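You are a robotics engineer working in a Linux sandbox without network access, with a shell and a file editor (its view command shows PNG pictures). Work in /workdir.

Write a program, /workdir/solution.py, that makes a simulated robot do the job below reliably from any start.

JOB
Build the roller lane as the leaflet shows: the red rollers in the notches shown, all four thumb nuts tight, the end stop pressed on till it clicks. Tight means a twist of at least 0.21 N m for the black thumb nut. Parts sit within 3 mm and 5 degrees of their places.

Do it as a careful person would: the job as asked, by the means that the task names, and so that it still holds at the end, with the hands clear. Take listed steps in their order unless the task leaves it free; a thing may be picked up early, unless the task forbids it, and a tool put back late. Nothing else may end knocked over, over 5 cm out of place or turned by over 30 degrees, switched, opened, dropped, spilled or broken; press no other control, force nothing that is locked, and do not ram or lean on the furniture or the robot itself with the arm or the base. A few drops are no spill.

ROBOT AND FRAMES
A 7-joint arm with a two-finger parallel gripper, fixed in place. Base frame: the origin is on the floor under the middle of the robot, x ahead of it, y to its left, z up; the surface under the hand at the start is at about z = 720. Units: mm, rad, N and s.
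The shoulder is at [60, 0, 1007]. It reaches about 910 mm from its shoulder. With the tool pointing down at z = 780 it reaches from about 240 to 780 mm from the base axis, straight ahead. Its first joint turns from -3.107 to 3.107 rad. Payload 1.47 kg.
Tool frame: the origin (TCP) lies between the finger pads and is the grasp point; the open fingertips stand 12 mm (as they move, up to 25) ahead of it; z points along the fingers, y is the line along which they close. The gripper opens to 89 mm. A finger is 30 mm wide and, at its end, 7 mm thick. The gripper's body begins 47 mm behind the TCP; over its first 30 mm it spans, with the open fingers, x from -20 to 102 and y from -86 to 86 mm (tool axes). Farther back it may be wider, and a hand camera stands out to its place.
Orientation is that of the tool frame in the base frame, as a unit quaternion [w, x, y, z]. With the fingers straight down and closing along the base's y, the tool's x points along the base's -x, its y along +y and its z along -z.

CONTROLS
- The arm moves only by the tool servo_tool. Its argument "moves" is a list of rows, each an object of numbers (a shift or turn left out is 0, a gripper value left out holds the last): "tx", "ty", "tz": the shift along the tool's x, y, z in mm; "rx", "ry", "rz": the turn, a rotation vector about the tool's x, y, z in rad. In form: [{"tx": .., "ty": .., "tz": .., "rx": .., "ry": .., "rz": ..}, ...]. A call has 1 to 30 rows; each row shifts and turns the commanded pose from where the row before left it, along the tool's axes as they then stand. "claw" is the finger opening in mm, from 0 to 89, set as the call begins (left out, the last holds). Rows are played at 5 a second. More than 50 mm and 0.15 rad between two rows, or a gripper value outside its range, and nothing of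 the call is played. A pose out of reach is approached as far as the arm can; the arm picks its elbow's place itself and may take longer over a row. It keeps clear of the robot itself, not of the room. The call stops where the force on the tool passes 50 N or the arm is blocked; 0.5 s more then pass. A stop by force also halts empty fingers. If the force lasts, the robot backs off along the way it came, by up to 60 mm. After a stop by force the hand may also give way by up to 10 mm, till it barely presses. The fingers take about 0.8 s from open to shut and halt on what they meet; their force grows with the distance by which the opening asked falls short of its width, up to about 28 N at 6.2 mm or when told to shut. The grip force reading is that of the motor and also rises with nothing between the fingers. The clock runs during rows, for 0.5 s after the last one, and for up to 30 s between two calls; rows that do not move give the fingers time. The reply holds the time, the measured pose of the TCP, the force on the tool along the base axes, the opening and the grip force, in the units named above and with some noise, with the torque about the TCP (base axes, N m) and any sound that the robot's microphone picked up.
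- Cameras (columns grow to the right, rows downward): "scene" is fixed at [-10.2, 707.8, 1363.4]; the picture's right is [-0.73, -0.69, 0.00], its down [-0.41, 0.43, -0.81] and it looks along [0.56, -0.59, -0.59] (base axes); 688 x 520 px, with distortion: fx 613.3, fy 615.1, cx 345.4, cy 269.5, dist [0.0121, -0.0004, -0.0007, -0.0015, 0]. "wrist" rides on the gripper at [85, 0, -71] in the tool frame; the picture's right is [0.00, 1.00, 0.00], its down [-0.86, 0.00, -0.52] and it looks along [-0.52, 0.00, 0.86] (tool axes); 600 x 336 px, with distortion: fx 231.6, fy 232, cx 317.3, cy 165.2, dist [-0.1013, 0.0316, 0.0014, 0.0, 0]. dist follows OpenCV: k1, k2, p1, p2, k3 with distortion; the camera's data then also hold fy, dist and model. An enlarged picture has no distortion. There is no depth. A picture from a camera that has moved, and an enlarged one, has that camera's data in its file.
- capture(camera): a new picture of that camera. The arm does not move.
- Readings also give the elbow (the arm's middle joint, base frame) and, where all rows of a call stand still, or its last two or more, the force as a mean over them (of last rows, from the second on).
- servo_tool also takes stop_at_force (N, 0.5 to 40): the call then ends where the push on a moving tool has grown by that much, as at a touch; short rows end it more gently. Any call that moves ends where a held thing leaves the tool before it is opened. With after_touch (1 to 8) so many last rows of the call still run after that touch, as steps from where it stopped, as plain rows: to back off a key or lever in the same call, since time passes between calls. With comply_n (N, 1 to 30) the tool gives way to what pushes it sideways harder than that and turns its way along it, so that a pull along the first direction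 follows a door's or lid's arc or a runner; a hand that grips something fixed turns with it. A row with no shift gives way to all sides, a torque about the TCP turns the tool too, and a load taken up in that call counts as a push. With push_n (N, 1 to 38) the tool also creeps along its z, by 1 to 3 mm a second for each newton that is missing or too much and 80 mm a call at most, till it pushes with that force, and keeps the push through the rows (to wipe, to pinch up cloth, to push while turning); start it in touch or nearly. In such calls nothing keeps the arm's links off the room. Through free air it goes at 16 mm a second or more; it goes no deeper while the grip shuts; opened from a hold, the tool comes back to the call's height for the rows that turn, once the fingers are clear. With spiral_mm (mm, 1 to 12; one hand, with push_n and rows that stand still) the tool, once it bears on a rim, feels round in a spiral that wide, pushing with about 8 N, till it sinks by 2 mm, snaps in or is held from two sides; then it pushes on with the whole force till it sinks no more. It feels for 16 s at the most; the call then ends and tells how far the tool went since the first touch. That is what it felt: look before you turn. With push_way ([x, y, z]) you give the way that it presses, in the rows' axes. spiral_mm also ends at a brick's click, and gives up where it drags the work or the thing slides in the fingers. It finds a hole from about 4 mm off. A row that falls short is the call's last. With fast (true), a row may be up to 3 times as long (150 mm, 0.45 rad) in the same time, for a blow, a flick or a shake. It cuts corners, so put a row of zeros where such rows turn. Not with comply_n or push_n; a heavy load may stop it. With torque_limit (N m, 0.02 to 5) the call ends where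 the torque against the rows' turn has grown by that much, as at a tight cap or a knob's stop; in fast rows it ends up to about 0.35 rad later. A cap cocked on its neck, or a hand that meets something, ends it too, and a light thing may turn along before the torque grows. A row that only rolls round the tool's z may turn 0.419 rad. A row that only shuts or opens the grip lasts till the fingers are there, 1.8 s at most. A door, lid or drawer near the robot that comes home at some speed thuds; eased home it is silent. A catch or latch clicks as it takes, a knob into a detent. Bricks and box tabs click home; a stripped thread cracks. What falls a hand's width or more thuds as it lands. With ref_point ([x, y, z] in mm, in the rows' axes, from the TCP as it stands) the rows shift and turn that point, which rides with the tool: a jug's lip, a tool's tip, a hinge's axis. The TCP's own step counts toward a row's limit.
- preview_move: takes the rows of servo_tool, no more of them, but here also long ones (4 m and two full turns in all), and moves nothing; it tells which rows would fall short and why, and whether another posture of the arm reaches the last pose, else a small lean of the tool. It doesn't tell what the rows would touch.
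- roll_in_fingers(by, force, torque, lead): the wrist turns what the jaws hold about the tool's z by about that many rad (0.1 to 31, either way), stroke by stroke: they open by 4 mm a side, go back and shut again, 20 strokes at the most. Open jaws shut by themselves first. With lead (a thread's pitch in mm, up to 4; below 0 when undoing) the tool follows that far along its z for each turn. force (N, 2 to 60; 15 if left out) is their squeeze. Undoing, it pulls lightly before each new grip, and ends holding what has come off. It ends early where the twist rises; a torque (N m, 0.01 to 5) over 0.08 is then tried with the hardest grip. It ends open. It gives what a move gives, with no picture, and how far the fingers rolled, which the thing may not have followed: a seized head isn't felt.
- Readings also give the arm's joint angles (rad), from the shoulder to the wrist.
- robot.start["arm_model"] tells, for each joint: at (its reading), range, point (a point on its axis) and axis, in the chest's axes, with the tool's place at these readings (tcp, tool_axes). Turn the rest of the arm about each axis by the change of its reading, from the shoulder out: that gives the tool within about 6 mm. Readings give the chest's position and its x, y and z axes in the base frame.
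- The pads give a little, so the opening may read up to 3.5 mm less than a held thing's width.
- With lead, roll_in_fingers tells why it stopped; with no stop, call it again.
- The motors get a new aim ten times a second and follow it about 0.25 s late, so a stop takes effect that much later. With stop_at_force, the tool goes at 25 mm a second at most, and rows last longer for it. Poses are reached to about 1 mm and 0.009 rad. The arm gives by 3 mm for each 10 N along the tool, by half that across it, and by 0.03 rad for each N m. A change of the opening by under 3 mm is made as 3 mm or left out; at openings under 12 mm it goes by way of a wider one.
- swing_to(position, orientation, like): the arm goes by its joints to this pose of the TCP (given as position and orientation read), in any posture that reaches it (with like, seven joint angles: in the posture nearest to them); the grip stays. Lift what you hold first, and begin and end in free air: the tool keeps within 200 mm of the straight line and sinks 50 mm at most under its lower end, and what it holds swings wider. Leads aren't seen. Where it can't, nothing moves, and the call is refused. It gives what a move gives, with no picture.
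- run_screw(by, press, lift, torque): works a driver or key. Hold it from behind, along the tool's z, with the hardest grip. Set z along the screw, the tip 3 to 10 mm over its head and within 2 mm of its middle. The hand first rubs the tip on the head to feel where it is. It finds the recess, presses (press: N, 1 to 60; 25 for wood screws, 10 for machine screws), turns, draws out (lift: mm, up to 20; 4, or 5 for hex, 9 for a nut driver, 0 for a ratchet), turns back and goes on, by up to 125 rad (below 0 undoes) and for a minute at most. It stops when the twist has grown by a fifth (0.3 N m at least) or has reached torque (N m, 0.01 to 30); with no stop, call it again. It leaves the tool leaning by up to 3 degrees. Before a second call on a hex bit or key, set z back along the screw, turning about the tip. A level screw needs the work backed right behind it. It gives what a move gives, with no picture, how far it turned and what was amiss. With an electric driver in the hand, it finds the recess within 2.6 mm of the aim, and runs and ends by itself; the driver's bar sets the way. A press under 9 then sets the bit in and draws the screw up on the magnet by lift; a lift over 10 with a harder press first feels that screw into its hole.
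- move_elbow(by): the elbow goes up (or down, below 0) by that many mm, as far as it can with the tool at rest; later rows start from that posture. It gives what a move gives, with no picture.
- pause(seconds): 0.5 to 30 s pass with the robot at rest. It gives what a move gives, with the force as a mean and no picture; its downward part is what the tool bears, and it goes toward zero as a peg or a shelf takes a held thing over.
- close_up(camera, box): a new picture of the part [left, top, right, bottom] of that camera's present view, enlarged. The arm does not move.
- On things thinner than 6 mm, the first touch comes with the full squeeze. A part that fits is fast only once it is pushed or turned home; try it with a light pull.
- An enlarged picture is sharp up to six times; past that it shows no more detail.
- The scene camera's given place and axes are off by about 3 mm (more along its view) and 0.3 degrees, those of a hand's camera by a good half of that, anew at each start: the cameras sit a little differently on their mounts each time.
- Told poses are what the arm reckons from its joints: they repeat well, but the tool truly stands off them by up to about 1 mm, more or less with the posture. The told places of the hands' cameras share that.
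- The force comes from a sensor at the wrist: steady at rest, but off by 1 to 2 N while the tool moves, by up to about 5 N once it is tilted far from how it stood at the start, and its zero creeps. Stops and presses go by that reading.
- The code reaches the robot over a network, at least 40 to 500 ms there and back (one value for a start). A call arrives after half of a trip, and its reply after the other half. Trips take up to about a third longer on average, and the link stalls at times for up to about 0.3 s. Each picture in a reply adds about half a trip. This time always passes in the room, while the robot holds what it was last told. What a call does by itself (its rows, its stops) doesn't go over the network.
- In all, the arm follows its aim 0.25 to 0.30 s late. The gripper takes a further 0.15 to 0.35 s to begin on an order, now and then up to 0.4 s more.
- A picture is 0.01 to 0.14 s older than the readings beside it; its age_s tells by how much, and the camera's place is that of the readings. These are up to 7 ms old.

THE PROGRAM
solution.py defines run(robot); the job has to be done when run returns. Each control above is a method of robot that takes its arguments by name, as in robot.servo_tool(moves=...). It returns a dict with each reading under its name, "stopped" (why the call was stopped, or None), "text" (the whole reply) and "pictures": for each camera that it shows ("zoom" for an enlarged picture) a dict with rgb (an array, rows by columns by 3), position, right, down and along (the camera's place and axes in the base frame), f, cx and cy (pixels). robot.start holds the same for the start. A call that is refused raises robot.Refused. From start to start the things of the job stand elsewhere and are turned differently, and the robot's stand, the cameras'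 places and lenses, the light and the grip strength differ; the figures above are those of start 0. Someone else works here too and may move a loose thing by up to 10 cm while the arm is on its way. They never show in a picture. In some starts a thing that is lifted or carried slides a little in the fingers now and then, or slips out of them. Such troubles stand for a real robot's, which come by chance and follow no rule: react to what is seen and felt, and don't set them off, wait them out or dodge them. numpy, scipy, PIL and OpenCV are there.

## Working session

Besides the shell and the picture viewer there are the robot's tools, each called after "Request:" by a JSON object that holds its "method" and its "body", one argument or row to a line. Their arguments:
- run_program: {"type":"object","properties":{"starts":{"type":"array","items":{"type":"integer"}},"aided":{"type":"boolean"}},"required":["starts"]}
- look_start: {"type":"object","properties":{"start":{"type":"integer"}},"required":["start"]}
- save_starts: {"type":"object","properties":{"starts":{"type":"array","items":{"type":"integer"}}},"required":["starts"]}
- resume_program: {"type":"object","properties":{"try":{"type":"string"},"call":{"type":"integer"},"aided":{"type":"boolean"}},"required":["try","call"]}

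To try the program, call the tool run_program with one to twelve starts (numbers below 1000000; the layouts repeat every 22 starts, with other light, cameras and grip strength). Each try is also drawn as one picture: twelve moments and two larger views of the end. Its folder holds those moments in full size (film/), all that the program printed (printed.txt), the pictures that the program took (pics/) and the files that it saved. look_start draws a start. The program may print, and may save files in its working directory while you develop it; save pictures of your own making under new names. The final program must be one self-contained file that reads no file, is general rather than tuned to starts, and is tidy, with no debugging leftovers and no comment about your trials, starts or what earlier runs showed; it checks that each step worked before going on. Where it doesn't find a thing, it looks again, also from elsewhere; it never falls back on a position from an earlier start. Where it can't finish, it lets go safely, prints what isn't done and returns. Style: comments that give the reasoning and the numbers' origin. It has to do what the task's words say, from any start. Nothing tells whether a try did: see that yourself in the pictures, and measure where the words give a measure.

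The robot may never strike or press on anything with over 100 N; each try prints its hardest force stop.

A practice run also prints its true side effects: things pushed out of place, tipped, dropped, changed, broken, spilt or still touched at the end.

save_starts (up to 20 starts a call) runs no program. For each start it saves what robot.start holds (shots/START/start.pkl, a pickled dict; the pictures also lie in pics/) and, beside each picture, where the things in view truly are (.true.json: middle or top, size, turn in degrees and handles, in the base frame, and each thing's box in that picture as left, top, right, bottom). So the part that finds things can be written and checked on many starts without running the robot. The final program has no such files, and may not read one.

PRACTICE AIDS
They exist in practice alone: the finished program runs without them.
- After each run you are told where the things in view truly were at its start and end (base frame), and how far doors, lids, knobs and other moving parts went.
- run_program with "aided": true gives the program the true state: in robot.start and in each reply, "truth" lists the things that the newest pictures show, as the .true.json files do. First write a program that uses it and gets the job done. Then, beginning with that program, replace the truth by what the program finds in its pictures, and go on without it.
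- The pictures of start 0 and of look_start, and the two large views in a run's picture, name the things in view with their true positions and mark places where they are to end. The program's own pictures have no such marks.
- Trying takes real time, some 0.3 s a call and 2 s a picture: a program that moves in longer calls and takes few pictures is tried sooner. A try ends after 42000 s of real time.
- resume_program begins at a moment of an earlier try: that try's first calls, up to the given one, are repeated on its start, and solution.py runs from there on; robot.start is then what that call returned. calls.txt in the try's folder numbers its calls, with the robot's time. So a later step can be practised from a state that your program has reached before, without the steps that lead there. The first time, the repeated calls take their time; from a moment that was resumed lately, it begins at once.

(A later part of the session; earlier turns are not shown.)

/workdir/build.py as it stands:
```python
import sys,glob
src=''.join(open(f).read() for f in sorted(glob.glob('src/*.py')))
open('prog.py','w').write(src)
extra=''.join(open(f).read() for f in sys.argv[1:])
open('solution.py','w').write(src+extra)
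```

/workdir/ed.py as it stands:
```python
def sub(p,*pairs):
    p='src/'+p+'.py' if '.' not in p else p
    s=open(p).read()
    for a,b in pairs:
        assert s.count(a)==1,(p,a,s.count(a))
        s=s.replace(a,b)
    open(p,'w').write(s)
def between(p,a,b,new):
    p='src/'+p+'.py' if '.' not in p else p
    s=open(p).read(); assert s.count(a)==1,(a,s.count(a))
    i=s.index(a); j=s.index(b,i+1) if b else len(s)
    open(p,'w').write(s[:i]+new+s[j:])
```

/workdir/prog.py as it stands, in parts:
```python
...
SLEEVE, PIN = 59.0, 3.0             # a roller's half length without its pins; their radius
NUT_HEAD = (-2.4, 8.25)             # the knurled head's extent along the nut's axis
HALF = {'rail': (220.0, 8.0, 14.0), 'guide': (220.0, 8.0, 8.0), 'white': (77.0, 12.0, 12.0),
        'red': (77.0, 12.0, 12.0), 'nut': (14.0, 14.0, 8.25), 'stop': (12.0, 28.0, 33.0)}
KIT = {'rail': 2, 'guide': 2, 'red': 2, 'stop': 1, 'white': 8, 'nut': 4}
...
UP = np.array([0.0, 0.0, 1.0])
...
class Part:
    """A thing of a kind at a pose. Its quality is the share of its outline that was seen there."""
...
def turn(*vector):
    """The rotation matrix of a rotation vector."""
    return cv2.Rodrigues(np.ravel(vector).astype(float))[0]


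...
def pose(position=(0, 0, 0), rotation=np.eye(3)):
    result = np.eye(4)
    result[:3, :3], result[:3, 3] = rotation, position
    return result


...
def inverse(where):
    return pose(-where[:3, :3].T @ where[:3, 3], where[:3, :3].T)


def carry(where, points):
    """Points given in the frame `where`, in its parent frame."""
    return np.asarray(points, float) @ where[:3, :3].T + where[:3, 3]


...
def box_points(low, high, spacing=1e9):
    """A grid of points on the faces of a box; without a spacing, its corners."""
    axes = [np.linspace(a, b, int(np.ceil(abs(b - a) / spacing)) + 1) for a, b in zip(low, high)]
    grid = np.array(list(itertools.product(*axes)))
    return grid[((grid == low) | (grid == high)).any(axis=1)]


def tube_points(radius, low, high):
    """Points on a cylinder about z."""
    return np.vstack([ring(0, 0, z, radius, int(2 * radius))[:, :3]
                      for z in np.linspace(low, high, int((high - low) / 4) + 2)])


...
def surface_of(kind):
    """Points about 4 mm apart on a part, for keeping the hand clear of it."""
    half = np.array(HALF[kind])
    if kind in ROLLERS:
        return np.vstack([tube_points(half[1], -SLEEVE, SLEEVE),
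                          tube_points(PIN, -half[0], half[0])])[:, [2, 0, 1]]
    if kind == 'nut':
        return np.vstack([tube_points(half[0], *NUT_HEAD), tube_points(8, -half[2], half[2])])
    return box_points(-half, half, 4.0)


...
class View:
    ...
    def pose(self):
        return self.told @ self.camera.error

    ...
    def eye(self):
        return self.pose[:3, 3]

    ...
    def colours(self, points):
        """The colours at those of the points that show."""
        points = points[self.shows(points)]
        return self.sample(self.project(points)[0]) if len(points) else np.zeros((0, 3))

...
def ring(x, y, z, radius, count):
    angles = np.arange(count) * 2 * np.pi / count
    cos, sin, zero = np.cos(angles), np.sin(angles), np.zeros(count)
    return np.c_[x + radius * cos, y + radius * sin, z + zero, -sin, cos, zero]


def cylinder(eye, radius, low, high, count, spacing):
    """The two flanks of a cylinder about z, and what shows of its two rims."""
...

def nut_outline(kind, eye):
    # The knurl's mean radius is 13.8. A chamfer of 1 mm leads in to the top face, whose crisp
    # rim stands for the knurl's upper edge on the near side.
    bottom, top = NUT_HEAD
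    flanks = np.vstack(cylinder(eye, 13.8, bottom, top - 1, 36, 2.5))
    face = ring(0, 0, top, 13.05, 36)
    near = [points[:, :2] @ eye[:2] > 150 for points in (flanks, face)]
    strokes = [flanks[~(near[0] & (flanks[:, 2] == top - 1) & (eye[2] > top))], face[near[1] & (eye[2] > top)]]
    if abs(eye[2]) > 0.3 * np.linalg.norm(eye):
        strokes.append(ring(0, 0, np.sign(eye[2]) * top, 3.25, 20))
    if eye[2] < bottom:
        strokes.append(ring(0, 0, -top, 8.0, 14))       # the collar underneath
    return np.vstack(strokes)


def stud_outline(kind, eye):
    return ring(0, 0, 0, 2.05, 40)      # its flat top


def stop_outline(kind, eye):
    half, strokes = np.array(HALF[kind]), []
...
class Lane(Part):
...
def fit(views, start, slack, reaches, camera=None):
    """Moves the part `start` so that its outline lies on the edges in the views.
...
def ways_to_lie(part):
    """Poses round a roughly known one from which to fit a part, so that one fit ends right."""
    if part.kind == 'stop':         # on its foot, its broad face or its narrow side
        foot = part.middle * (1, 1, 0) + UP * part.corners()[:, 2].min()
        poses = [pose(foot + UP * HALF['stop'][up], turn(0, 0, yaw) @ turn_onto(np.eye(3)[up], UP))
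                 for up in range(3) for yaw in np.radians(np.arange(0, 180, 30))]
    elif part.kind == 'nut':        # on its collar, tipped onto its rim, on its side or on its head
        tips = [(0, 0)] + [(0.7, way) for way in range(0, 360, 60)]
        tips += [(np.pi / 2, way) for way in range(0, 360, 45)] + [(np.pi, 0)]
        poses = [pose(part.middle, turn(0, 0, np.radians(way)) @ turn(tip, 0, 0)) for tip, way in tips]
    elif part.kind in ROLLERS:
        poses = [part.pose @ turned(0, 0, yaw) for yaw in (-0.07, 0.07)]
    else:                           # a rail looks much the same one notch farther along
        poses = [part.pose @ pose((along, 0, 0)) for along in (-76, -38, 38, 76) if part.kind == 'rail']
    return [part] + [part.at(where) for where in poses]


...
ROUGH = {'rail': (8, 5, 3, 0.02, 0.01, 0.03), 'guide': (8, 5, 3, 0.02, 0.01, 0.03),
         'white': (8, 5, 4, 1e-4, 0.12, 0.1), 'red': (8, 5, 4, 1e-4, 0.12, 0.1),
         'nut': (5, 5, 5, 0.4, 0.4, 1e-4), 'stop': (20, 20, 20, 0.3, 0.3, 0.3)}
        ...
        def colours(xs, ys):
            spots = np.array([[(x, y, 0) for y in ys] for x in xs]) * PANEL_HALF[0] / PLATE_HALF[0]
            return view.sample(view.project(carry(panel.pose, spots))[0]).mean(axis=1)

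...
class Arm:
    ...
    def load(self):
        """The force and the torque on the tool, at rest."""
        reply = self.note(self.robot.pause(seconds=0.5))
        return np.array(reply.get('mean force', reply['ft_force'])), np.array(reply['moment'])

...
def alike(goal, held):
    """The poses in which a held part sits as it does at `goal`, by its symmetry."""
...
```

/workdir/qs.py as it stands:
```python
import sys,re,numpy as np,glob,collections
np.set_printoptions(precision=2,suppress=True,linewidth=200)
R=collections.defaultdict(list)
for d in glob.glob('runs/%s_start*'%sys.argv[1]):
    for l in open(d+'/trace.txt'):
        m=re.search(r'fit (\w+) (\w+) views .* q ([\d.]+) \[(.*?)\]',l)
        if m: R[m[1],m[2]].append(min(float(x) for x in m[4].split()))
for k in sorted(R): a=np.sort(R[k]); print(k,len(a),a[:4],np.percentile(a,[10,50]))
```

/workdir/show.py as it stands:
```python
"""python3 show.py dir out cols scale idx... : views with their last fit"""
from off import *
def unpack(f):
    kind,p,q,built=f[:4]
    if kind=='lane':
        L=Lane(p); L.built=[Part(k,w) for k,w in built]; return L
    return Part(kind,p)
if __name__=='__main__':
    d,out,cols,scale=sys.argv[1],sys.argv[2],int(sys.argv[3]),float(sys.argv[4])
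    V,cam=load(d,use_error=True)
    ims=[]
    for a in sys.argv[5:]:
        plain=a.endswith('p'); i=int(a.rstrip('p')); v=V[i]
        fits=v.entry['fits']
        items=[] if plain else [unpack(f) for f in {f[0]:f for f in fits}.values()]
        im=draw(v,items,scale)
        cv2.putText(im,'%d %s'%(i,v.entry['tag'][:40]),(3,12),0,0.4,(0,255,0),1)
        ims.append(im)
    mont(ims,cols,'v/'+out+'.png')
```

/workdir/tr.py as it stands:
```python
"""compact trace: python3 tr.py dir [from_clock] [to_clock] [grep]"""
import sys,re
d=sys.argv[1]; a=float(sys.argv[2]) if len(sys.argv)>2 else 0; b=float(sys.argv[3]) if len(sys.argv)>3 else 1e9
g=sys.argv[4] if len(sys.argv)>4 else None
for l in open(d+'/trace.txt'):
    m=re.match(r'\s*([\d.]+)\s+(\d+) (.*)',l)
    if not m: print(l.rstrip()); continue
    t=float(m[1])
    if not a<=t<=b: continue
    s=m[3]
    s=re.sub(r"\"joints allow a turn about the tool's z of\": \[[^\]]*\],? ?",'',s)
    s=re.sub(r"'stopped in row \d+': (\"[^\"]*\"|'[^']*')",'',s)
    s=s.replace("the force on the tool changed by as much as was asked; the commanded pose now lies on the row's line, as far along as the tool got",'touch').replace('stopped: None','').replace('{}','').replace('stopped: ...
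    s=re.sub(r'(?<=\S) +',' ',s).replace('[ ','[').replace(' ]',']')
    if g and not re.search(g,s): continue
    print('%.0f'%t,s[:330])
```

```bash
cd /workdir && sed -n '28,62p' runs/020_start3/joints.txt | cut -c1-200; grep -h swing_to runs/020_start*/joints.txt | wc -l; for d in runs/020_start*; do grep -B1 swing_to $d/joints.txt | grep -v swing_to | grep -v '^--' | sed 's/.* j //; s/elbow.*//' ; done | head -70
```

```text
48 89.1 servo_tool [595.9, 68.2, 850.8] [0.002, 0.708, 0.706, 0.001] j [2.429, -0.581, -2.178, 1.89, -0.579, 0.974, -1.054] elbow [228.9, -89.1, 1235.0]
51 91.2 servo_tool [595.5, 68.1, 861.9] [0.002, 0.708, 0.706, 0.001] j [2.414, -0.565, -2.157, 1.883, -0.564, 0.995, -1.063] elbow [225.1, -87.9, 1239.0]
52 93.5 servo_tool [480.0, -0.5, 1049.8] [0.001, 0.708, 0.706, 0.0] j [1.972, 0.414, -2.164, 2.005, 0.344, 1.384, -1.866] elbow [65.3, 100.9, 1286.9]
54 95.0 servo_tool [480.1, -0.6, 1049.9] [0.002, 0.708, 0.706, 0.001] j [1.972, 0.414, -2.166, 2.005, 0.344, 1.384, -1.866] elbow [65.3, 100.9, 1286.9]
55 96.4 servo_tool [480.1, -0.6, 1049.9] [0.002, 0.708, 0.706, 0.001] j [1.972, 0.414, -2.166, 2.005, 0.344, 1.384, -1.866] elbow [65.3, 100.9, 1286.9]
56 97.8 servo_tool [480.1, -0.6, 1049.9] [0.002, 0.708, 0.706, 0.001] j [1.972, 0.414, -2.166, 2.005, 0.344, 1.384, -1.866] elbow [65.3, 100.9, 1286.9]
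58 99.3 servo_tool [480.1, -0.6, 1049.9] [0.002, 0.708, 0.706, 0.001] j [1.972, 0.414, -2.166, 2.005, 0.344, 1.384, -1.866] elbow [65.3, 100.9, 1286.9]
59 100.7 servo_tool [480.1, -0.6, 1049.9] [0.002, 0.708, 0.706, 0.001] j [1.972, 0.414, -2.166, 2.005, 0.344, 1.384, -1.866] elbow [65.3, 100.9, 1286.9]
60 102.0 servo_tool [480.1, -0.6, 1049.9] [0.002, 0.708, 0.706, 0.001] j [1.972, 0.414, -2.166, 2.005, 0.344, 1.384, -1.866] elbow [65.3, 100.9, 1286.9]
62 103.7 servo_tool [480.1, -0.6, 1049.9] [0.002, 0.708, 0.706, 0.001] j [1.972, 0.414, -2.166, 2.005, 0.344, 1.384, -1.866] elbow [65.3, 100.9, 1286.9]
63 105.2 servo_tool [480.1, -0.6, 1049.9] [0.002, 0.708, 0.706, 0.001] j [1.972, 0.414, -2.166, 2.005, 0.344, 1.384, -1.866] elbow [65.3, 100.9, 1286.9]
64 106.5 servo_tool [480.1, -0.6, 1049.9] [0.002, 0.708, 0.706, 0.001] j [1.972, 0.414, -2.166, 2.005, 0.344, 1.384, -1.866] elbow [65.3, 100.9, 1286.9]
66 108.0 servo_tool [480.1, -0.6, 1049.9] [0.002, 0.708, 0.706, 0.001] j [1.972, 0.414, -2.166, 2.005, 0.344, 1.384, -1.866] elbow [65.3, 100.9, 1286.9]
67 109.5 servo_tool [480.1, -0.6, 1049.9] [0.002, 0.708, 0.706, 0.001] j [1.972, 0.414, -2.166, 2.005, 0.344, 1.384, -1.866] elbow [65.3, 100.9, 1286.9]
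68 110.8 servo_tool [480.1, -0.6, 1049.9] [0.002, 0.708, 0.706, 0.001] j [1.972, 0.414, -2.166, 2.005, 0.344, 1.384, -1.866] elbow [65.3, 100.9, 1286.9]
70 112.3 servo_tool [480.1, -0.6, 1049.9] [0.002, 0.708, 0.706, 0.001] j [1.972, 0.414, -2.166, 2.005, 0.344, 1.384, -1.866] elbow [65.3, 100.9, 1286.9]
71 113.7 servo_tool [480.1, -0.6, 1049.9] [0.002, 0.708, 0.706, 0.001] j [1.972, 0.414, -2.166, 2.005, 0.344, 1.384, -1.866] elbow [65.3, 100.9, 1286.9]
72 115.1 servo_tool [480.1, -0.6, 1049.9] [0.002, 0.708, 0.706, 0.001] j [1.972, 0.414, -2.166, 2.005, 0.344, 1.384, -1.866] elbow [65.3, 100.9, 1286.9]
74 116.6 servo_tool [480.1, -0.6, 1049.9] [0.002, 0.708, 0.706, 0.001] j [1.972, 0.414, -2.166, 2.005, 0.344, 1.384, -1.866] elbow [65.3, 100.9, 1286.9]
75 118.0 servo_tool [480.1, -0.6, 1049.9] [0.002, 0.708, 0.706, 0.001] j [1.972, 0.414, -2.166, 2.005, 0.344, 1.384, -1.866] elbow [65.3, 100.9, 1286.9]
76 119.3 servo_tool [480.1, -0.6, 1049.9] [0.002, 0.708, 0.706, 0.001] j [1.972, 0.414, -2.166, 2.005, 0.344, 1.384, -1.866] elbow [65.3, 100.9, 1286.9]
78 120.8 servo_tool [480.1, -0.6, 1049.9] [0.002, 0.708, 0.706, 0.001] j [1.972, 0.414, -2.166, 2.005, 0.344, 1.384, -1.866] elbow [65.3, 100.9, 1286.9]
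79 122.2 servo_tool [480.1, -0.6, 1049.9] [0.002, 0.708, 0.706, 0.001] j [1.972, 0.414, -2.166, 2.005, 0.344, 1.384, -1.866] elbow [65.3, 100.9, 1286.9]
80 123.5 servo_tool [480.1, -0.6, 1049.9] [0.002, 0.708, 0.706, 0.001] j [1.972, 0.414, -2.166, 2.005, 0.344, 1.384, -1.866] elbow [65.3, 100.9, 1286.9]
82 125.0 servo_tool [480.1, -0.6, 1049.9] [0.002, 0.708, 0.706, 0.001] j [1.972, 0.414, -2.166, 2.005, 0.344, 1.384, -1.866] elbow [65.3, 100.9, 1286.9]
83 126.5 servo_tool [480.1, -0.6, 1049.9] [0.002, 0.708, 0.706, 0.001] j [1.972, 0.414, -2.166, 2.005, 0.344, 1.384, -1.866] elbow [65.3, 100.9, 1286.9]
84 127.8 servo_tool [480.1, -0.6, 1049.9] [0.002, 0.708, 0.706, 0.001] j [1.972, 0.414, -2.166, 2.005, 0.344, 1.384, -1.866] elbow [65.3, 100.9, 1286.9]
86 129.3 servo_tool [480.1, -0.6, 1049.9] [0.002, 0.708, 0.706, 0.001] j [1.972, 0.414, -2.166, 2.005, 0.344, 1.384, -1.866] elbow [65.3, 100.9, 1286.9]
87 130.7 servo_tool [480.1, -0.6, 1049.9] [0.002, 0.708, 0.706, 0.001] j [1.972, 0.414, -2.166, 2.005, 0.344, 1.384, -1.866] elbow [65.3, 100.9, 1286.9]
88 132.1 servo_tool [480.1, -0.6, 1049.9] [0.002, 0.708, 0.706, 0.001] j [1.972, 0.414, -2.166, 2.005, 0.344, 1.384, -1.866] elbow [65.3, 100.9, 1286.9]
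90 133.6 servo_tool [480.1, -0.6, 1049.9] [0.002, 0.708, 0.706, 0.001] j [1.972, 0.414, -2.166, 2.005, 0.344, 1.384, -1.866] elbow [65.3, 100.9, 1286.9]
91 135.1 servo_tool [480.1, -0.6, 1049.9] [0.002, 0.708, 0.706, 0.001] j [1.972, 0.414, -2.166, 2.005, 0.344, 1.384, -1.866] elbow [65.3, 100.9, 1286.9]
92 136.4 servo_tool [480.1, -0.6, 1049.9] [0.002, 0.708, 0.706, 0.001] j [1.972, 0.414, -2.166, 2.005, 0.344, 1.384, -1.866] elbow [65.3, 100.9, 1286.9]
94 138.0 servo_tool [480.1, -0.6, 1049.9] [0.002, 0.708, 0.706, 0.001] j [1.972, 0.414, -2.166, 2.005, 0.344, 1.384, -1.866] elbow [65.3, 100.9, 1286.9]
95 139.4 servo_tool [480.1, -0.6, 1049.9] [0.002, 0.708, 0.706, 0.001] j [1.972, 0.414, -2.166, 2.005, 0.344, 1.384, -1.866] elbow [65.3, 100.9, 1286.9]
73
[1.077, -0.365, -0.915, 2.005, -0.293, 1.374, 0.255] 
[0.494, -0.225, -0.445, 2.012, -0.093, 1.335, -1.491] 
[0.948, -0.316, -0.822, 2.011, -0.234, 1.356, -1.368] 
[0.093, -0.204, -0.082, 2.018, -0.021, 1.326, -1.555] 
[0.183, -0.206, -0.164, 2.019, -0.035, 1.323, -0.346] 
[-0.559, -0.227, 0.504, 2.011, 0.105, 1.339, 1.478] 
[1.414, 1.014, -2.065, 1.93, 0.86, 1.759, 0.841] 
[0.447, -0.222, -0.4, 2.019, -0.089, 1.325, -0.154] 
[1.26, -0.471, -1.028, 1.998, -0.405, 1.414, -1.216] 
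[1.487, 0.915, -2.044, 1.951, 0.791, 1.681, 0.895] 
[0.271, -0.208, -0.243, 2.014, -0.051, 1.33, -1.524] 
[-0.215, -0.204, 0.199, 2.014, 0.026, 1.328, -1.595] 
[1.075, -0.628, -0.785, 2.246, -0.689, 1.211, 0.946] 
[0.374, -0.22, -0.333, 2.023, -0.075, 1.326, -0.536] 
[0.021, -0.199, -0.021, 2.014, -0.003, 1.328, -0.592] 
[-0.682, -0.25, 0.604, 2.016, 0.145, 1.333, -0.723] 
[0.021, -0.201, -0.021, 2.016, -0.003, 1.328, -0.593] 
[0.026, -0.201, -0.021, 2.019, -0.007, 1.325, -0.592] 
[-0.696, -0.248, 0.62, 2.007, 0.147, 1.342, -0.723] 
[0.105, -0.204, -0.093, 2.019, -0.019, 1.321, -0.255] 
[0.164, -0.204, -0.152, 2.016, -0.026, 1.326, -1.552] 
[1.005, -0.333, -0.867, 2.007, -0.253, 1.363, -1.353] 
[0.333, -0.215, -0.302, 2.019, -0.066, 1.326, -1.384] 
[1.173, -0.419, -0.977, 2.005, -0.353, 1.393, -0.234] 
[0.098, -0.199, -0.091, 2.014, -0.016, 1.326, -0.12] 
[-0.609, -0.243, 0.541, 2.018, 0.129, 1.332, -0.248] 
[0.126, -0.206, -0.112, 2.019, -0.023, 1.323, -0.115] 
[0.105, -0.206, -0.093, 2.019, -0.021, 1.326, -0.117] 
[0.122, -0.201, -0.11, 2.016, -0.023, 1.325, -0.115] 
[0.127, -0.202, -0.117, 2.014, -0.021, 1.328, -0.117] 
[0.056, -0.202, -0.051, 2.021, -0.012, 1.325, -0.408] 
[0.333, -0.206, -0.302, 2.005, -0.063, 1.337, 1.62] 
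[1.025, -0.333, -0.88, 2.004, -0.262, 1.367, 1.801] 
[0.628, -0.337, -0.497, 2.124, -0.284, 1.227, -0.147] 
[0.436, -0.311, -0.335, 2.129, -0.22, 1.21, -0.197] 
[-0.232, -0.302, 0.248, 2.135, -0.026, 1.183, -0.363] 
[-0.22, -0.297, 0.236, 2.128, -0.03, 1.192, -0.361] 
[-0.236, -0.298, 0.251, 2.129, -0.028, 1.19, -0.361] 
[0.473, -0.316, -0.363, 2.129, -0.236, 1.213, -0.187] 
[1.03, -0.344, -0.876, 2.009, -0.279, 1.365, -1.325] 
[0.182, -0.208, -0.155, 2.021, -0.049, 1.326, -1.534] 
[0.202, -0.197, -0.183, 2.007, -0.035, 1.333, -0.346] 
[0.529, -0.227, -0.471, 2.012, -0.106, 1.335, 1.663] 
[-0.548, -0.227, 0.49, 2.012, 0.11, 1.335, 1.475] 
[-0.541, -0.227, 0.48, 2.012, 0.12, 1.337, 1.47] 
[-0.066, -0.202, 0.056, 2.018, 0.019, 1.326, 1.555] 
[0.349, -0.211, -0.312, 2.014, -0.07, 1.33, -0.175] 
[1.491, 0.915, -2.047, 1.951, 0.787, 1.681, 0.895] 
[0.967, -0.325, -0.846, 2.012, -0.223, 1.351, -1.37] 
[0.227, -0.206, -0.204, 2.014, -0.044, 1.332, 0.506] 
[0.307, -0.209, -0.278, 2.016, -0.056, 1.33, 0.421] 
[-0.103, -0.201, 0.094, 2.018, 0.019, 1.323, 0.374] 
[0.293, -0.206, -0.264, 2.011, -0.056, 1.333, 0.154] 
[-0.34, -0.215, 0.307, 2.018, 0.065, 1.33, 0.339] 
[0.272, -0.19, -0.326, 1.997, 0.101, 1.356, 1.367] 
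[0.958, -0.321, -0.833, 2.012, -0.23, 1.351, 1.777] 
[1.908, 0.428, -2.142, 1.995, 0.394, 1.415, 1.232] 
[0.611, -0.246, -0.552, 2.021, -0.11, 1.328, 1.689] 
[-0.613, -0.241, 0.532, 2.016, 0.152, 1.337, 1.459] 
[-0.55, -0.234, 0.483, 2.019, 0.129, 1.332, 1.48] 
[-0.389, -0.216, 0.344, 2.016, 0.079, 1.33, -1.625] 
```

```bash
cd /workdir && python3 tr.py runs/020_start8 0 1e9 'views \[(20[5-9]|21[0-9])' | cut -c1-200; python3 crop.py runs/020_start8 out 4 110 1.4 209p 210p 211p 212p 209 210 211 212
```

```text
1182   fit inspect nut views [209, 210] q 0.82 [0.81 0.82] moved [-0.46 -0.46 -0.52] [6.1 27.3 0.]
1182   fit inspect nut views [209, 210] q 0.82 [0.81 0.82] moved [0.02 -0.01 -0.] [0. 0. 0.]
1185   fit pick nut views [209, 210, 211] q 0.82 [0.84 0.82 0.79] moved [0.03 0.04 -0.11] [0. 0. 0.]
1197   fit measure_hold nut views [212] q 0.80 [0.8] moved [-0.06 0.22 -0.26] [2.5 14.4 0.]
1197  fit check_lane lane views [213] q 0.95 [0.95] moved [0.76 -0.39 0.] [0. -0. -0.5]
1396    fit measure_lane lane views [214, 215, 216, 217] q 0.90 [0.88 0.94 0.93 0.88] moved [0.75 0.19 -0.] [-0. 0. -0.4]
1396    fit measure_lane lane views [214, 215, 216, 217] q 0.97 [1. 1. 1. 0.9] moved [0.55 0.2 -0.] [0. 0. -0.6]
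1403   fit seen_on_seat nut views [218, 219] q 0.83 [0.85 0.81] moved [-0.6 -0.4 -4.21] [1.9 -3.1 0.]
```

View /workdir/v/out.png

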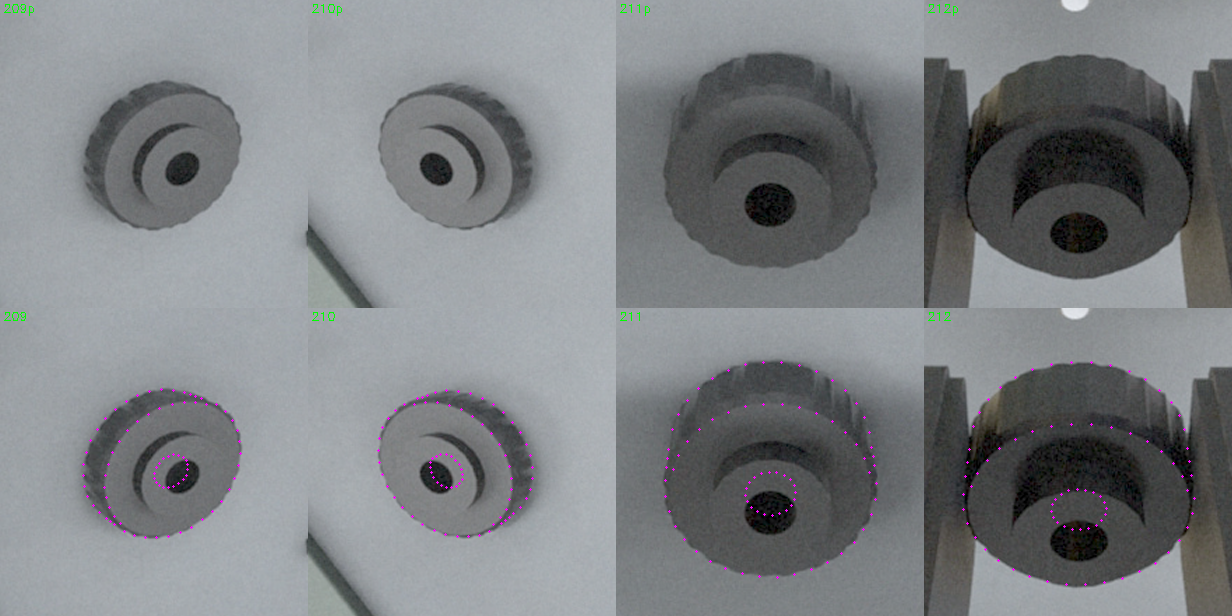

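```bash
cd /workdir && cat > /tmp/e.py <<'EOF'
from ed import *
between('20_view','def nut_outline','def stud_outline','''def nut_outline(kind, eye):
    # The knurl's mean radius is 13.8. A chamfer of 1 mm leads in to the head's face, whose crisp
    # rim stands for the knurl's edge on the near side. Both faces of the head look alike.
    middle, half = np.mean(NUT_HEAD), np.ptp(NUT_HEAD) / 2
    side = np.sign(eye[2] - middle)
    height = abs(eye[2] - middle)
    flanks = np.vstack(cylinder(np.r_[eye[:2], height], 13.8, -half, half - 1, 36, 2.5))
    face = ring(0, 0, half, 13.05, 36)
    near = [(points[:, :2] @ eye[:2] > 150) & (height > half) for points in (flanks, face)]
    head = np.vstack([flanks[~(near[0] & (flanks[:, 2] == half - 1))], face[near[1]]])
    strokes = [head * (1, 1, side, 1, 1, 1) + (0, 0, middle, 0, 0, 0)]
    if abs(eye[2]) > 0.3 * np.linalg.norm(eye):         # the hole
        strokes.append(ring(0, 0, side * HALF[kind][2], 3.25, 20))
    if eye[2] < NUT_HEAD[0]:                            # the near edge of the collar underneath
        collar = ring(0, 0, -HALF[kind][2], COLLAR, 20)
        strokes.append(collar[collar[:, :2] @ eye[:2] > 0])
    return np.vstack(strokes)


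''')
sub('10_head',("NUT_HEAD = (-2.4, 8.25)             # the knurled head's extent along the nut's axis\n",
"NUT_HEAD = (-2.4, 8.25)             # the knurled head's extent along the nut's axis\nCOLLAR = 8.0                        # radius of the collar under that head\n"),
("tube_points(8, -half[2], half[2])","tube_points(COLLAR, -half[2], half[2])"))
sub('30_find',("""        poses = [pose(part.middle, turn(0, 0, np.radians(way)) @ turn(tip, 0, 0)) for tip, way in tips]
""","""        head = pose((0, 0, np.mean(NUT_HEAD)))      # what was seen of it is mostly its head
        poses = [pose((part.pose @ head)[:3, 3], turn(0, 0, np.radians(way)) @ turn(tip, 0, 0))
                 @ inverse(head) for tip, way in tips]
"""))
EOF
python3 /tmp/e.py && python3 build.py && cat > t19.py <<'EOF'
from off import *
from show import unpack
import glob
for d in sorted(glob.glob('runs/020_start*'),key=lambda s:int(s.split('start')[1])):
    V,cam=load(d,use_error=True); out=[]; i=0
    while i<len(V)-1:
        e=V[i].entry
        if e['tag'].startswith('close_views<inspect') and e['fits'] and e['fits'][0][0]=='nut':
            old=unpack(e['fits'][0]); start=Part('nut',e['fits'][0][5]); vs=V[i:i+2]
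            R=[fit(vs,s,ROUGH['nut'],(7,5,3,2,1.5,1)) for s in ways_to_lie(start)]
            b=max(R,key=lambda p:p.quality)
            others=[p for p in R if p.pose[:3,2]@b.pose[:3,2]<0.8]
            o=max(others,key=lambda p:p.quality) if others else b
            out.append('%d: old %.2f t%.2f new %.2f t%.2f z%.1f 2nd %.2f t%.1f |'%(i,old.quality,np.arccos(old.pose[2,2]),b.quality,np.arccos(b.pose[2,2]),b.middle[2],o.quality,np.arccos(o.pose[2,2])))
            i+=1
        i+=1
    print(d[-7:],*out,sep='\n   ') if out else 0
EOF
python3 t19.py
```

```text
_start0
   332: old 0.00 t0.01 new 0.94 t0.01 z735.9 2nd 0.69 t3.1 |
   343: old 0.00 t0.01 new 0.97 t0.01 z729.7 2nd 0.70 t3.1 |
   354: old 0.00 t0.01 new 0.94 t0.01 z735.6 2nd 0.70 t3.1 |
   365: old 0.00 t0.63 new 0.92 t0.63 z732.2 2nd 0.63 t3.0 |
_start1
   174: old 0.00 t0.00 new 0.97 t0.00 z735.4 2nd 0.69 t3.1 |
   185: old 0.00 t0.00 new 0.94 t0.00 z735.1 2nd 0.66 t3.1 |
   196: old 0.00 t0.00 new 0.94 t0.00 z735.1 2nd 0.67 t3.1 |
   207: old 0.00 t0.00 new 0.96 t0.00 z735.3 2nd 0.70 t3.1 |
_start2
   172: old 0.00 t0.01 new 0.97 t0.01 z734.8 2nd 0.68 t3.1 |
   185: old 0.00 t0.01 new 0.98 t0.01 z734.4 2nd 0.68 t3.1 |
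   196: old 0.00 t0.01 new 0.94 t0.01 z728.8 2nd 0.64 t3.0 |
   207: old 0.00 t0.00 new 0.96 t0.00 z734.3 2nd 0.67 t3.1 |
   218: old 0.00 t0.63 new 0.92 t0.63 z731.4 2nd 0.58 t1.6 |
_start4
   139: old 0.00 t0.01 new 0.91 t0.01 z728.7 2nd 0.64 t3.1 |
   150: old 0.00 t0.01 new 0.91 t0.00 z734.6 2nd 0.62 t3.1 |
   161: old 0.00 t0.07 new 0.96 t0.06 z729.0 2nd 0.67 t3.1 |
   172: old 0.00 t0.01 new 0.96 t0.00 z734.2 2nd 0.69 t3.1 |
_start6
   241: old 0.00 t0.01 new 0.94 t0.01 z734.8 2nd 0.66 t3.1 |
   252: old 0.00 t0.01 new 0.95 t0.01 z728.9 2nd 0.63 t3.1 |
   263: old 0.00 t0.07 new 0.94 t0.07 z729.4 2nd 0.66 t3.1 |
   274: old 0.00 t0.64 new 0.94 t0.64 z731.5 2nd 0.61 t0.3 |
_start7
   328: old 0.00 t0.01 new 0.92 t0.01 z734.5 2nd 0.62 t3.1 |
   339: old 0.00 t0.01 new 0.93 t0.00 z727.9 2nd 0.64 t3.1 |
   350: old 0.00 t0.00 new 0.92 t0.00 z734.0 2nd 0.63 t3.1 |
   361: old 0.00 t0.63 new 0.88 t0.62 z730.8 2nd 0.53 t0.4 |
_start8
   172: old 0.00 t0.00 new 0.94 t0.00 z734.5 2nd 0.69 t3.1 |
   183: old 0.00 t0.01 new 0.91 t0.00 z733.9 2nd 0.66 t3.1 |
   196: old 0.00 t0.00 new 0.92 t0.00 z734.5 2nd 0.65 t3.1 |
   209: old 0.00 t0.00 new 0.99 t3.14 z735.1 2nd 0.83 t0.0 |
   232: old 0.00 t1.95 new 0.56 t1.63 z761.4 2nd 0.56 t1.0 |
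   244: old 0.00 t0.57 new 0.47 t0.83 z742.4 2nd 0.44 t1.5 |
   256: old 0.00 t0.53 new 0.50 t1.55 z740.2 2nd 0.45 t1.6 |
start10
   217: old 0.00 t0.02 new 0.94 t0.02 z734.3 2nd 0.67 t3.1 |
   228: old 0.00 t0.01 new 0.92 t0.01 z728.5 2nd 0.64 t3.1 |
   239: old 0.00 t0.01 new 0.94 t0.01 z728.6 2nd 0.66 t3.1 |
   250: old 0.00 t0.65 new 0.90 t0.66 z731.5 2nd 0.56 t0.3 |
start11
   140: old 0.00 t0.00 new 0.94 t0.00 z728.8 2nd 0.64 t3.1 |
   151: old 0.00 t0.01 new 0.96 t0.01 z728.9 2nd 0.67 t3.1 |
   162: old 0.00 t0.01 new 0.96 t0.01 z735.1 2nd 0.67 t3.1 |
   173: old 0.00 t0.02 new 0.95 t0.01 z734.9 2nd 0.64 t3.1 |
```

```bash
cd /workdir && cat > t20.py <<'EOF'
from off import *
from show import unpack
import glob,collections
R=collections.defaultdict(list)
for d in sorted(glob.glob('runs/020_start*'),key=lambda s:int(s.split('start')[1])):
    V,cam=load(d,use_error=True)
    for i,v in enumerate(V):
        e=v.entry
        if e['tag'].startswith('close_views') and e['fits'] and e['fits'][0][0] in('stop','red','guide') and e['fits'][0][2]>0.6:
            part=unpack(e['fits'][0]); half=np.array(HALF[part.kind])
            extent={'stop':half/2,'red':np.array((45,0,0)),'guide':np.array((190,0,0))}[part.kind]
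            c=v.colours(carry(part.pose,box_points(-extent,extent,12)+UP*(8 if part.kind=='guide' else 0)))
            if len(c)==0: continue
            r,g,b=np.log(np.median(c,axis=0)+8)
            R[part.kind].append((r-g,g-b,int(d.split('start')[1]),i))
for k,a in R.items():
    a=np.array(a); print(k,len(a),'reddish',np.percentile(a[:,0],[0,10,50,90,100]),'yellowish',np.percentile(a[:,1],[0,10,50,90,100]),'y/r',np.percentile(a[:,1]/np.maximum(a[:,0],1e-3),[0,10,50,90,100]))
print(np.array(R['stop'])[:,:3].T)
EOF
python3 t20.py
```

```text
red 88 reddish [0.95 0.98 1.01 1.06 1.1 ] yellowish [0.03 0.06 0.08 0.11 0.13] y/r [0.03 0.06 0.08 0.1  0.12]
guide 74 reddish [-0.02  0.17  0.18  0.22  0.24] yellowish [-0.03  0.71  0.82  1.13  1.28] y/r [-26.6    4.19   4.66   5.34   5.81]
stop 48 reddish [0.54 0.55 0.66 0.7  0.72] yellowish [0.36 0.38 0.56 0.67 0.74] y/r [0.66 0.69 0.86 0.97 1.04]
[[ 0.66  0.65  0.7   0.69  0.67  0.66  0.71  0.72  0.63  0.59  0.64  0.59  0.64  0.59  0.63  0.58  0.64  0.58  0.63  0.58  0.64  0.65  0.7   0.66  0.66  0.66  0.69  0.71  0.67  0.69  0.71  0.71  0.54  0.65  0.54  0.67
   0.54  0.65  0.55  0.67  0.54  0.66  0.55  0.66  0.66  0.67  0.7   0.7 ]
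 [ 0.48  0.54  0.63  0.67  0.52  0.64  0.7   0.54  0.56  0.45  0.56  0.44  0.55  0.45  0.56  0.44  0.55  0.45  0.57  0.45  0.43  0.59  0.69  0.62  0.51  0.55  0.7   0.71  0.52  0.62  0.74  0.61  0.37  0.57  0.38  0.6
   0.36  0.6   0.37  0.6   0.38  0.59  0.36  0.59  0.48  0.63  0.67  0.57]
 [ 0.    0.    0.    0.    1.    1.    1.    1.    2.    2.    2.    2.    2.    2.    2.    2.    2.    2.    2.    2.    4.    4.    4.    4.    6.    6.    6.    6.    7.    7.    7.    7.   10.   10.   10.   10.
  10.   10.   10.   10.   10.   10.   10.   10.   11.   11.   11.   11.  ]]
```

```bash
cd /workdir && python3 qs.py 020; for s in 0 5; do python3 tr.py runs/020_start$s 0 1e9 'loose ' | cut -c1-330 | head -3; done; grep -n "white\|roller" runs/020_start5/printed.txt | head
```

```text
('calibrate', 'arrow') 12 [1. 1. 1. 1.] [1. 1.]
('calibrate', 'lane') 12 [0.94 0.96 0.97 0.97] [0.96 0.99]
('centre_rollers', 'white') 144 [0.63 0.67 0.68 0.69] [0.71 0.79]
('check_lane', 'lane') 249 [0.6  0.6  0.61 0.62] [0.67 0.78]
('inspect', 'guide') 36 [0.98 1.   1.   1.  ] [1. 1.]
('inspect', 'nut') 72 [0.42 0.42 0.46 0.81] [0.87 0.92]
('inspect', 'rail') 27 [0.94 1.   1.   1.  ] [1. 1.]
('inspect', 'red') 22 [0.69 0.7  0.71 0.72] [0.71 0.82]
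('inspect', 'stop') 18 [0.76 0.8  0.8  0.83] [0.8 0.9]
('inspect', 'white') 86 [0.5  0.72 0.74 0.75] [0.77 0.85]
('measure_hold', 'guide') 76 [0.87 0.9  0.91 0.91] [0.94 0.98]
('measure_hold', 'nut') 34 [0.8  0.82 0.92 0.93] [0.94 0.98]
('measure_hold', 'rail') 25 [0.9  0.9  0.91 0.93] [0.92 0.98]
('measure_hold', 'red') 22 [0.82 0.83 0.83 0.84] [0.83 0.86]
('measure_hold', 'stop') 6 [0.98 0.98 0.98 1.  ] [0.98 0.99]
('measure_hold', 'white') 88 [0.72 0.75 0.75 0.77] [0.79 0.83]
('measure_lane', 'lane') 376 [0.36 0.42 0.55 0.61] [0.8  0.88]
('pick', 'guide') 36 [0.58 0.65 0.79 0.95] [0.95 0.99]
('pick', 'nut') 38 [0.08 0.76 0.79 0.81] [0.82 0.9 ]
('pick', 'rail') 27 [0.41 0.48 0.57 0.75] [0.68 0.96]
('pick', 'red') 22 [0.69 0.69 0.7  0.7 ] [0.7  0.76]
('pick', 'stop') 6 [0.8  0.81 0.82 0.93] [0.81 0.88]
('pick', 'white') 86 [0.41 0.52 0.64 0.64] [0.69 0.81]
('prepare', 'mat') 12 [0.27 0.39 0.45 0.46] [0.4  0.51]
('seen_on_seat', 'guide') 34 [0. 0. 0. 0.] [0. 0.]
('seen_on_seat', 'nut') 35 [0.81 0.82 0.88 0.9 ] [0.9  0.94]
('seen_on_seat', 'rail') 22 [0. 0. 0. 0.] [0. 0.]
('seen_on_seat', 'red') 22 [0.72 0.74 0.75 0.75] [0.75 0.79]
('seen_on_seat', 'stop') 6 [0.9  0.91 0.93 0.94] [0.91 0.94]
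('seen_on_seat', 'white') 85 [0.68 0.69 0.69 0.69] [0.72 0.78]
57  loose rail [0. 156. 9.] 0.98; rail [0. 115. 10.] 0.95; guide [0. 196. 3.] 0.99; guide [-64. 273. -3.] 0.97; red [-339. 60. 7.] 0.78; red [339. 61. 7.] 0.76; stop [394. -53. 26.] 1.00; white [341. 10. 3.] 0.85; white [-340. 10. 3.] 0.82; white [-376. 166. 7.] 0.73; white [-339. 217. 6.] 0.73; white [340. 112. 7.] 0.73; white 
632   loose guide [-0. 196. 3.] 0.99; guide [-65. 272. -3.] 0.96; stop [392. -54. 26.] 1.00; white [280. 277. 2.] 0.56; nut [-282. -125. -2.] 0.94; nut [-332. -53. 4.] 0.85; nut [331. -54. 2.] 0.82; nut [281. -100. -1.] 0.68
803   loose guide [-2. 165. 3.] 0.99; guide [-64. 272. -2.] 0.96; stop [392. -54. 26.] 1.00; nut [-282. -125. -2.] 0.90; nut [-332. -53. 4.] 0.86; nut [334. -54. -0.] 0.71; nut [281. -100. 0.] 0.71
66  loose rail [1. 114. 9.] 0.98; rail [1. 155. 9.] 0.96; guide [1. 196. 3.] 1.00; guide [1. 236. 2.] 0.99; red [-338. 60. 6.] 0.82; red [341. 60. 7.] 0.81; stop [393. -54. 29.] 0.95; white [341. 9. 5.] 0.80; white [-339. 164. 6.] 0.76; white [341. 164. 6.] 0.76; white [341. 112. 7.] 0.76; white [-339. 112. 7.] 0.74; white [-390
153   loose rail [1. -26. 14.] 0.98; rail [1. 156. 9.] 0.97; guide [1. 197. 2.] 1.00; guide [1. 236. 2.] 0.99; red [341. 61. 7.] 0.83; red [-339. 61. 5.] 0.77; stop [393. -53. 29.] 0.99; white [341. 9. 5.] 0.82; white [341. 164. 6.] 0.78; white [341. 112. 7.] 0.75; white [-340. 112. 6.] 0.75; white [-340. 164. 6.] 0.73; white [-
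703   loose guide [1. 197. 2.] 1.00; guide [1. 237. 1.] 0.99; stop [393. -53. 28.] 0.99; white [-390. -61. 3.] 0.63; white [362. 273. 7.] 0.61; white [-371. 240. 11.] 0.53; nut [-265. -131. -5.] 0.93; nut [-271. -54. 1.] 0.90; nut [332. -53. 4.] 0.87; nut [274. -53. 2.] 0.82
2:white roller: no place from which to look
3:white roller: no place from which to look
4:white roller: no place from which to look
5:white roller: no place from which to look
6:white roller: no place from which to look
7:white roller: no place from which to look
8:Gave up at: white roller. Not built: white roller, white roller, white roller, yellow guide, yellow guide, thumb nut, thumb nut, thumb nut, thumb nut, end stop.
```

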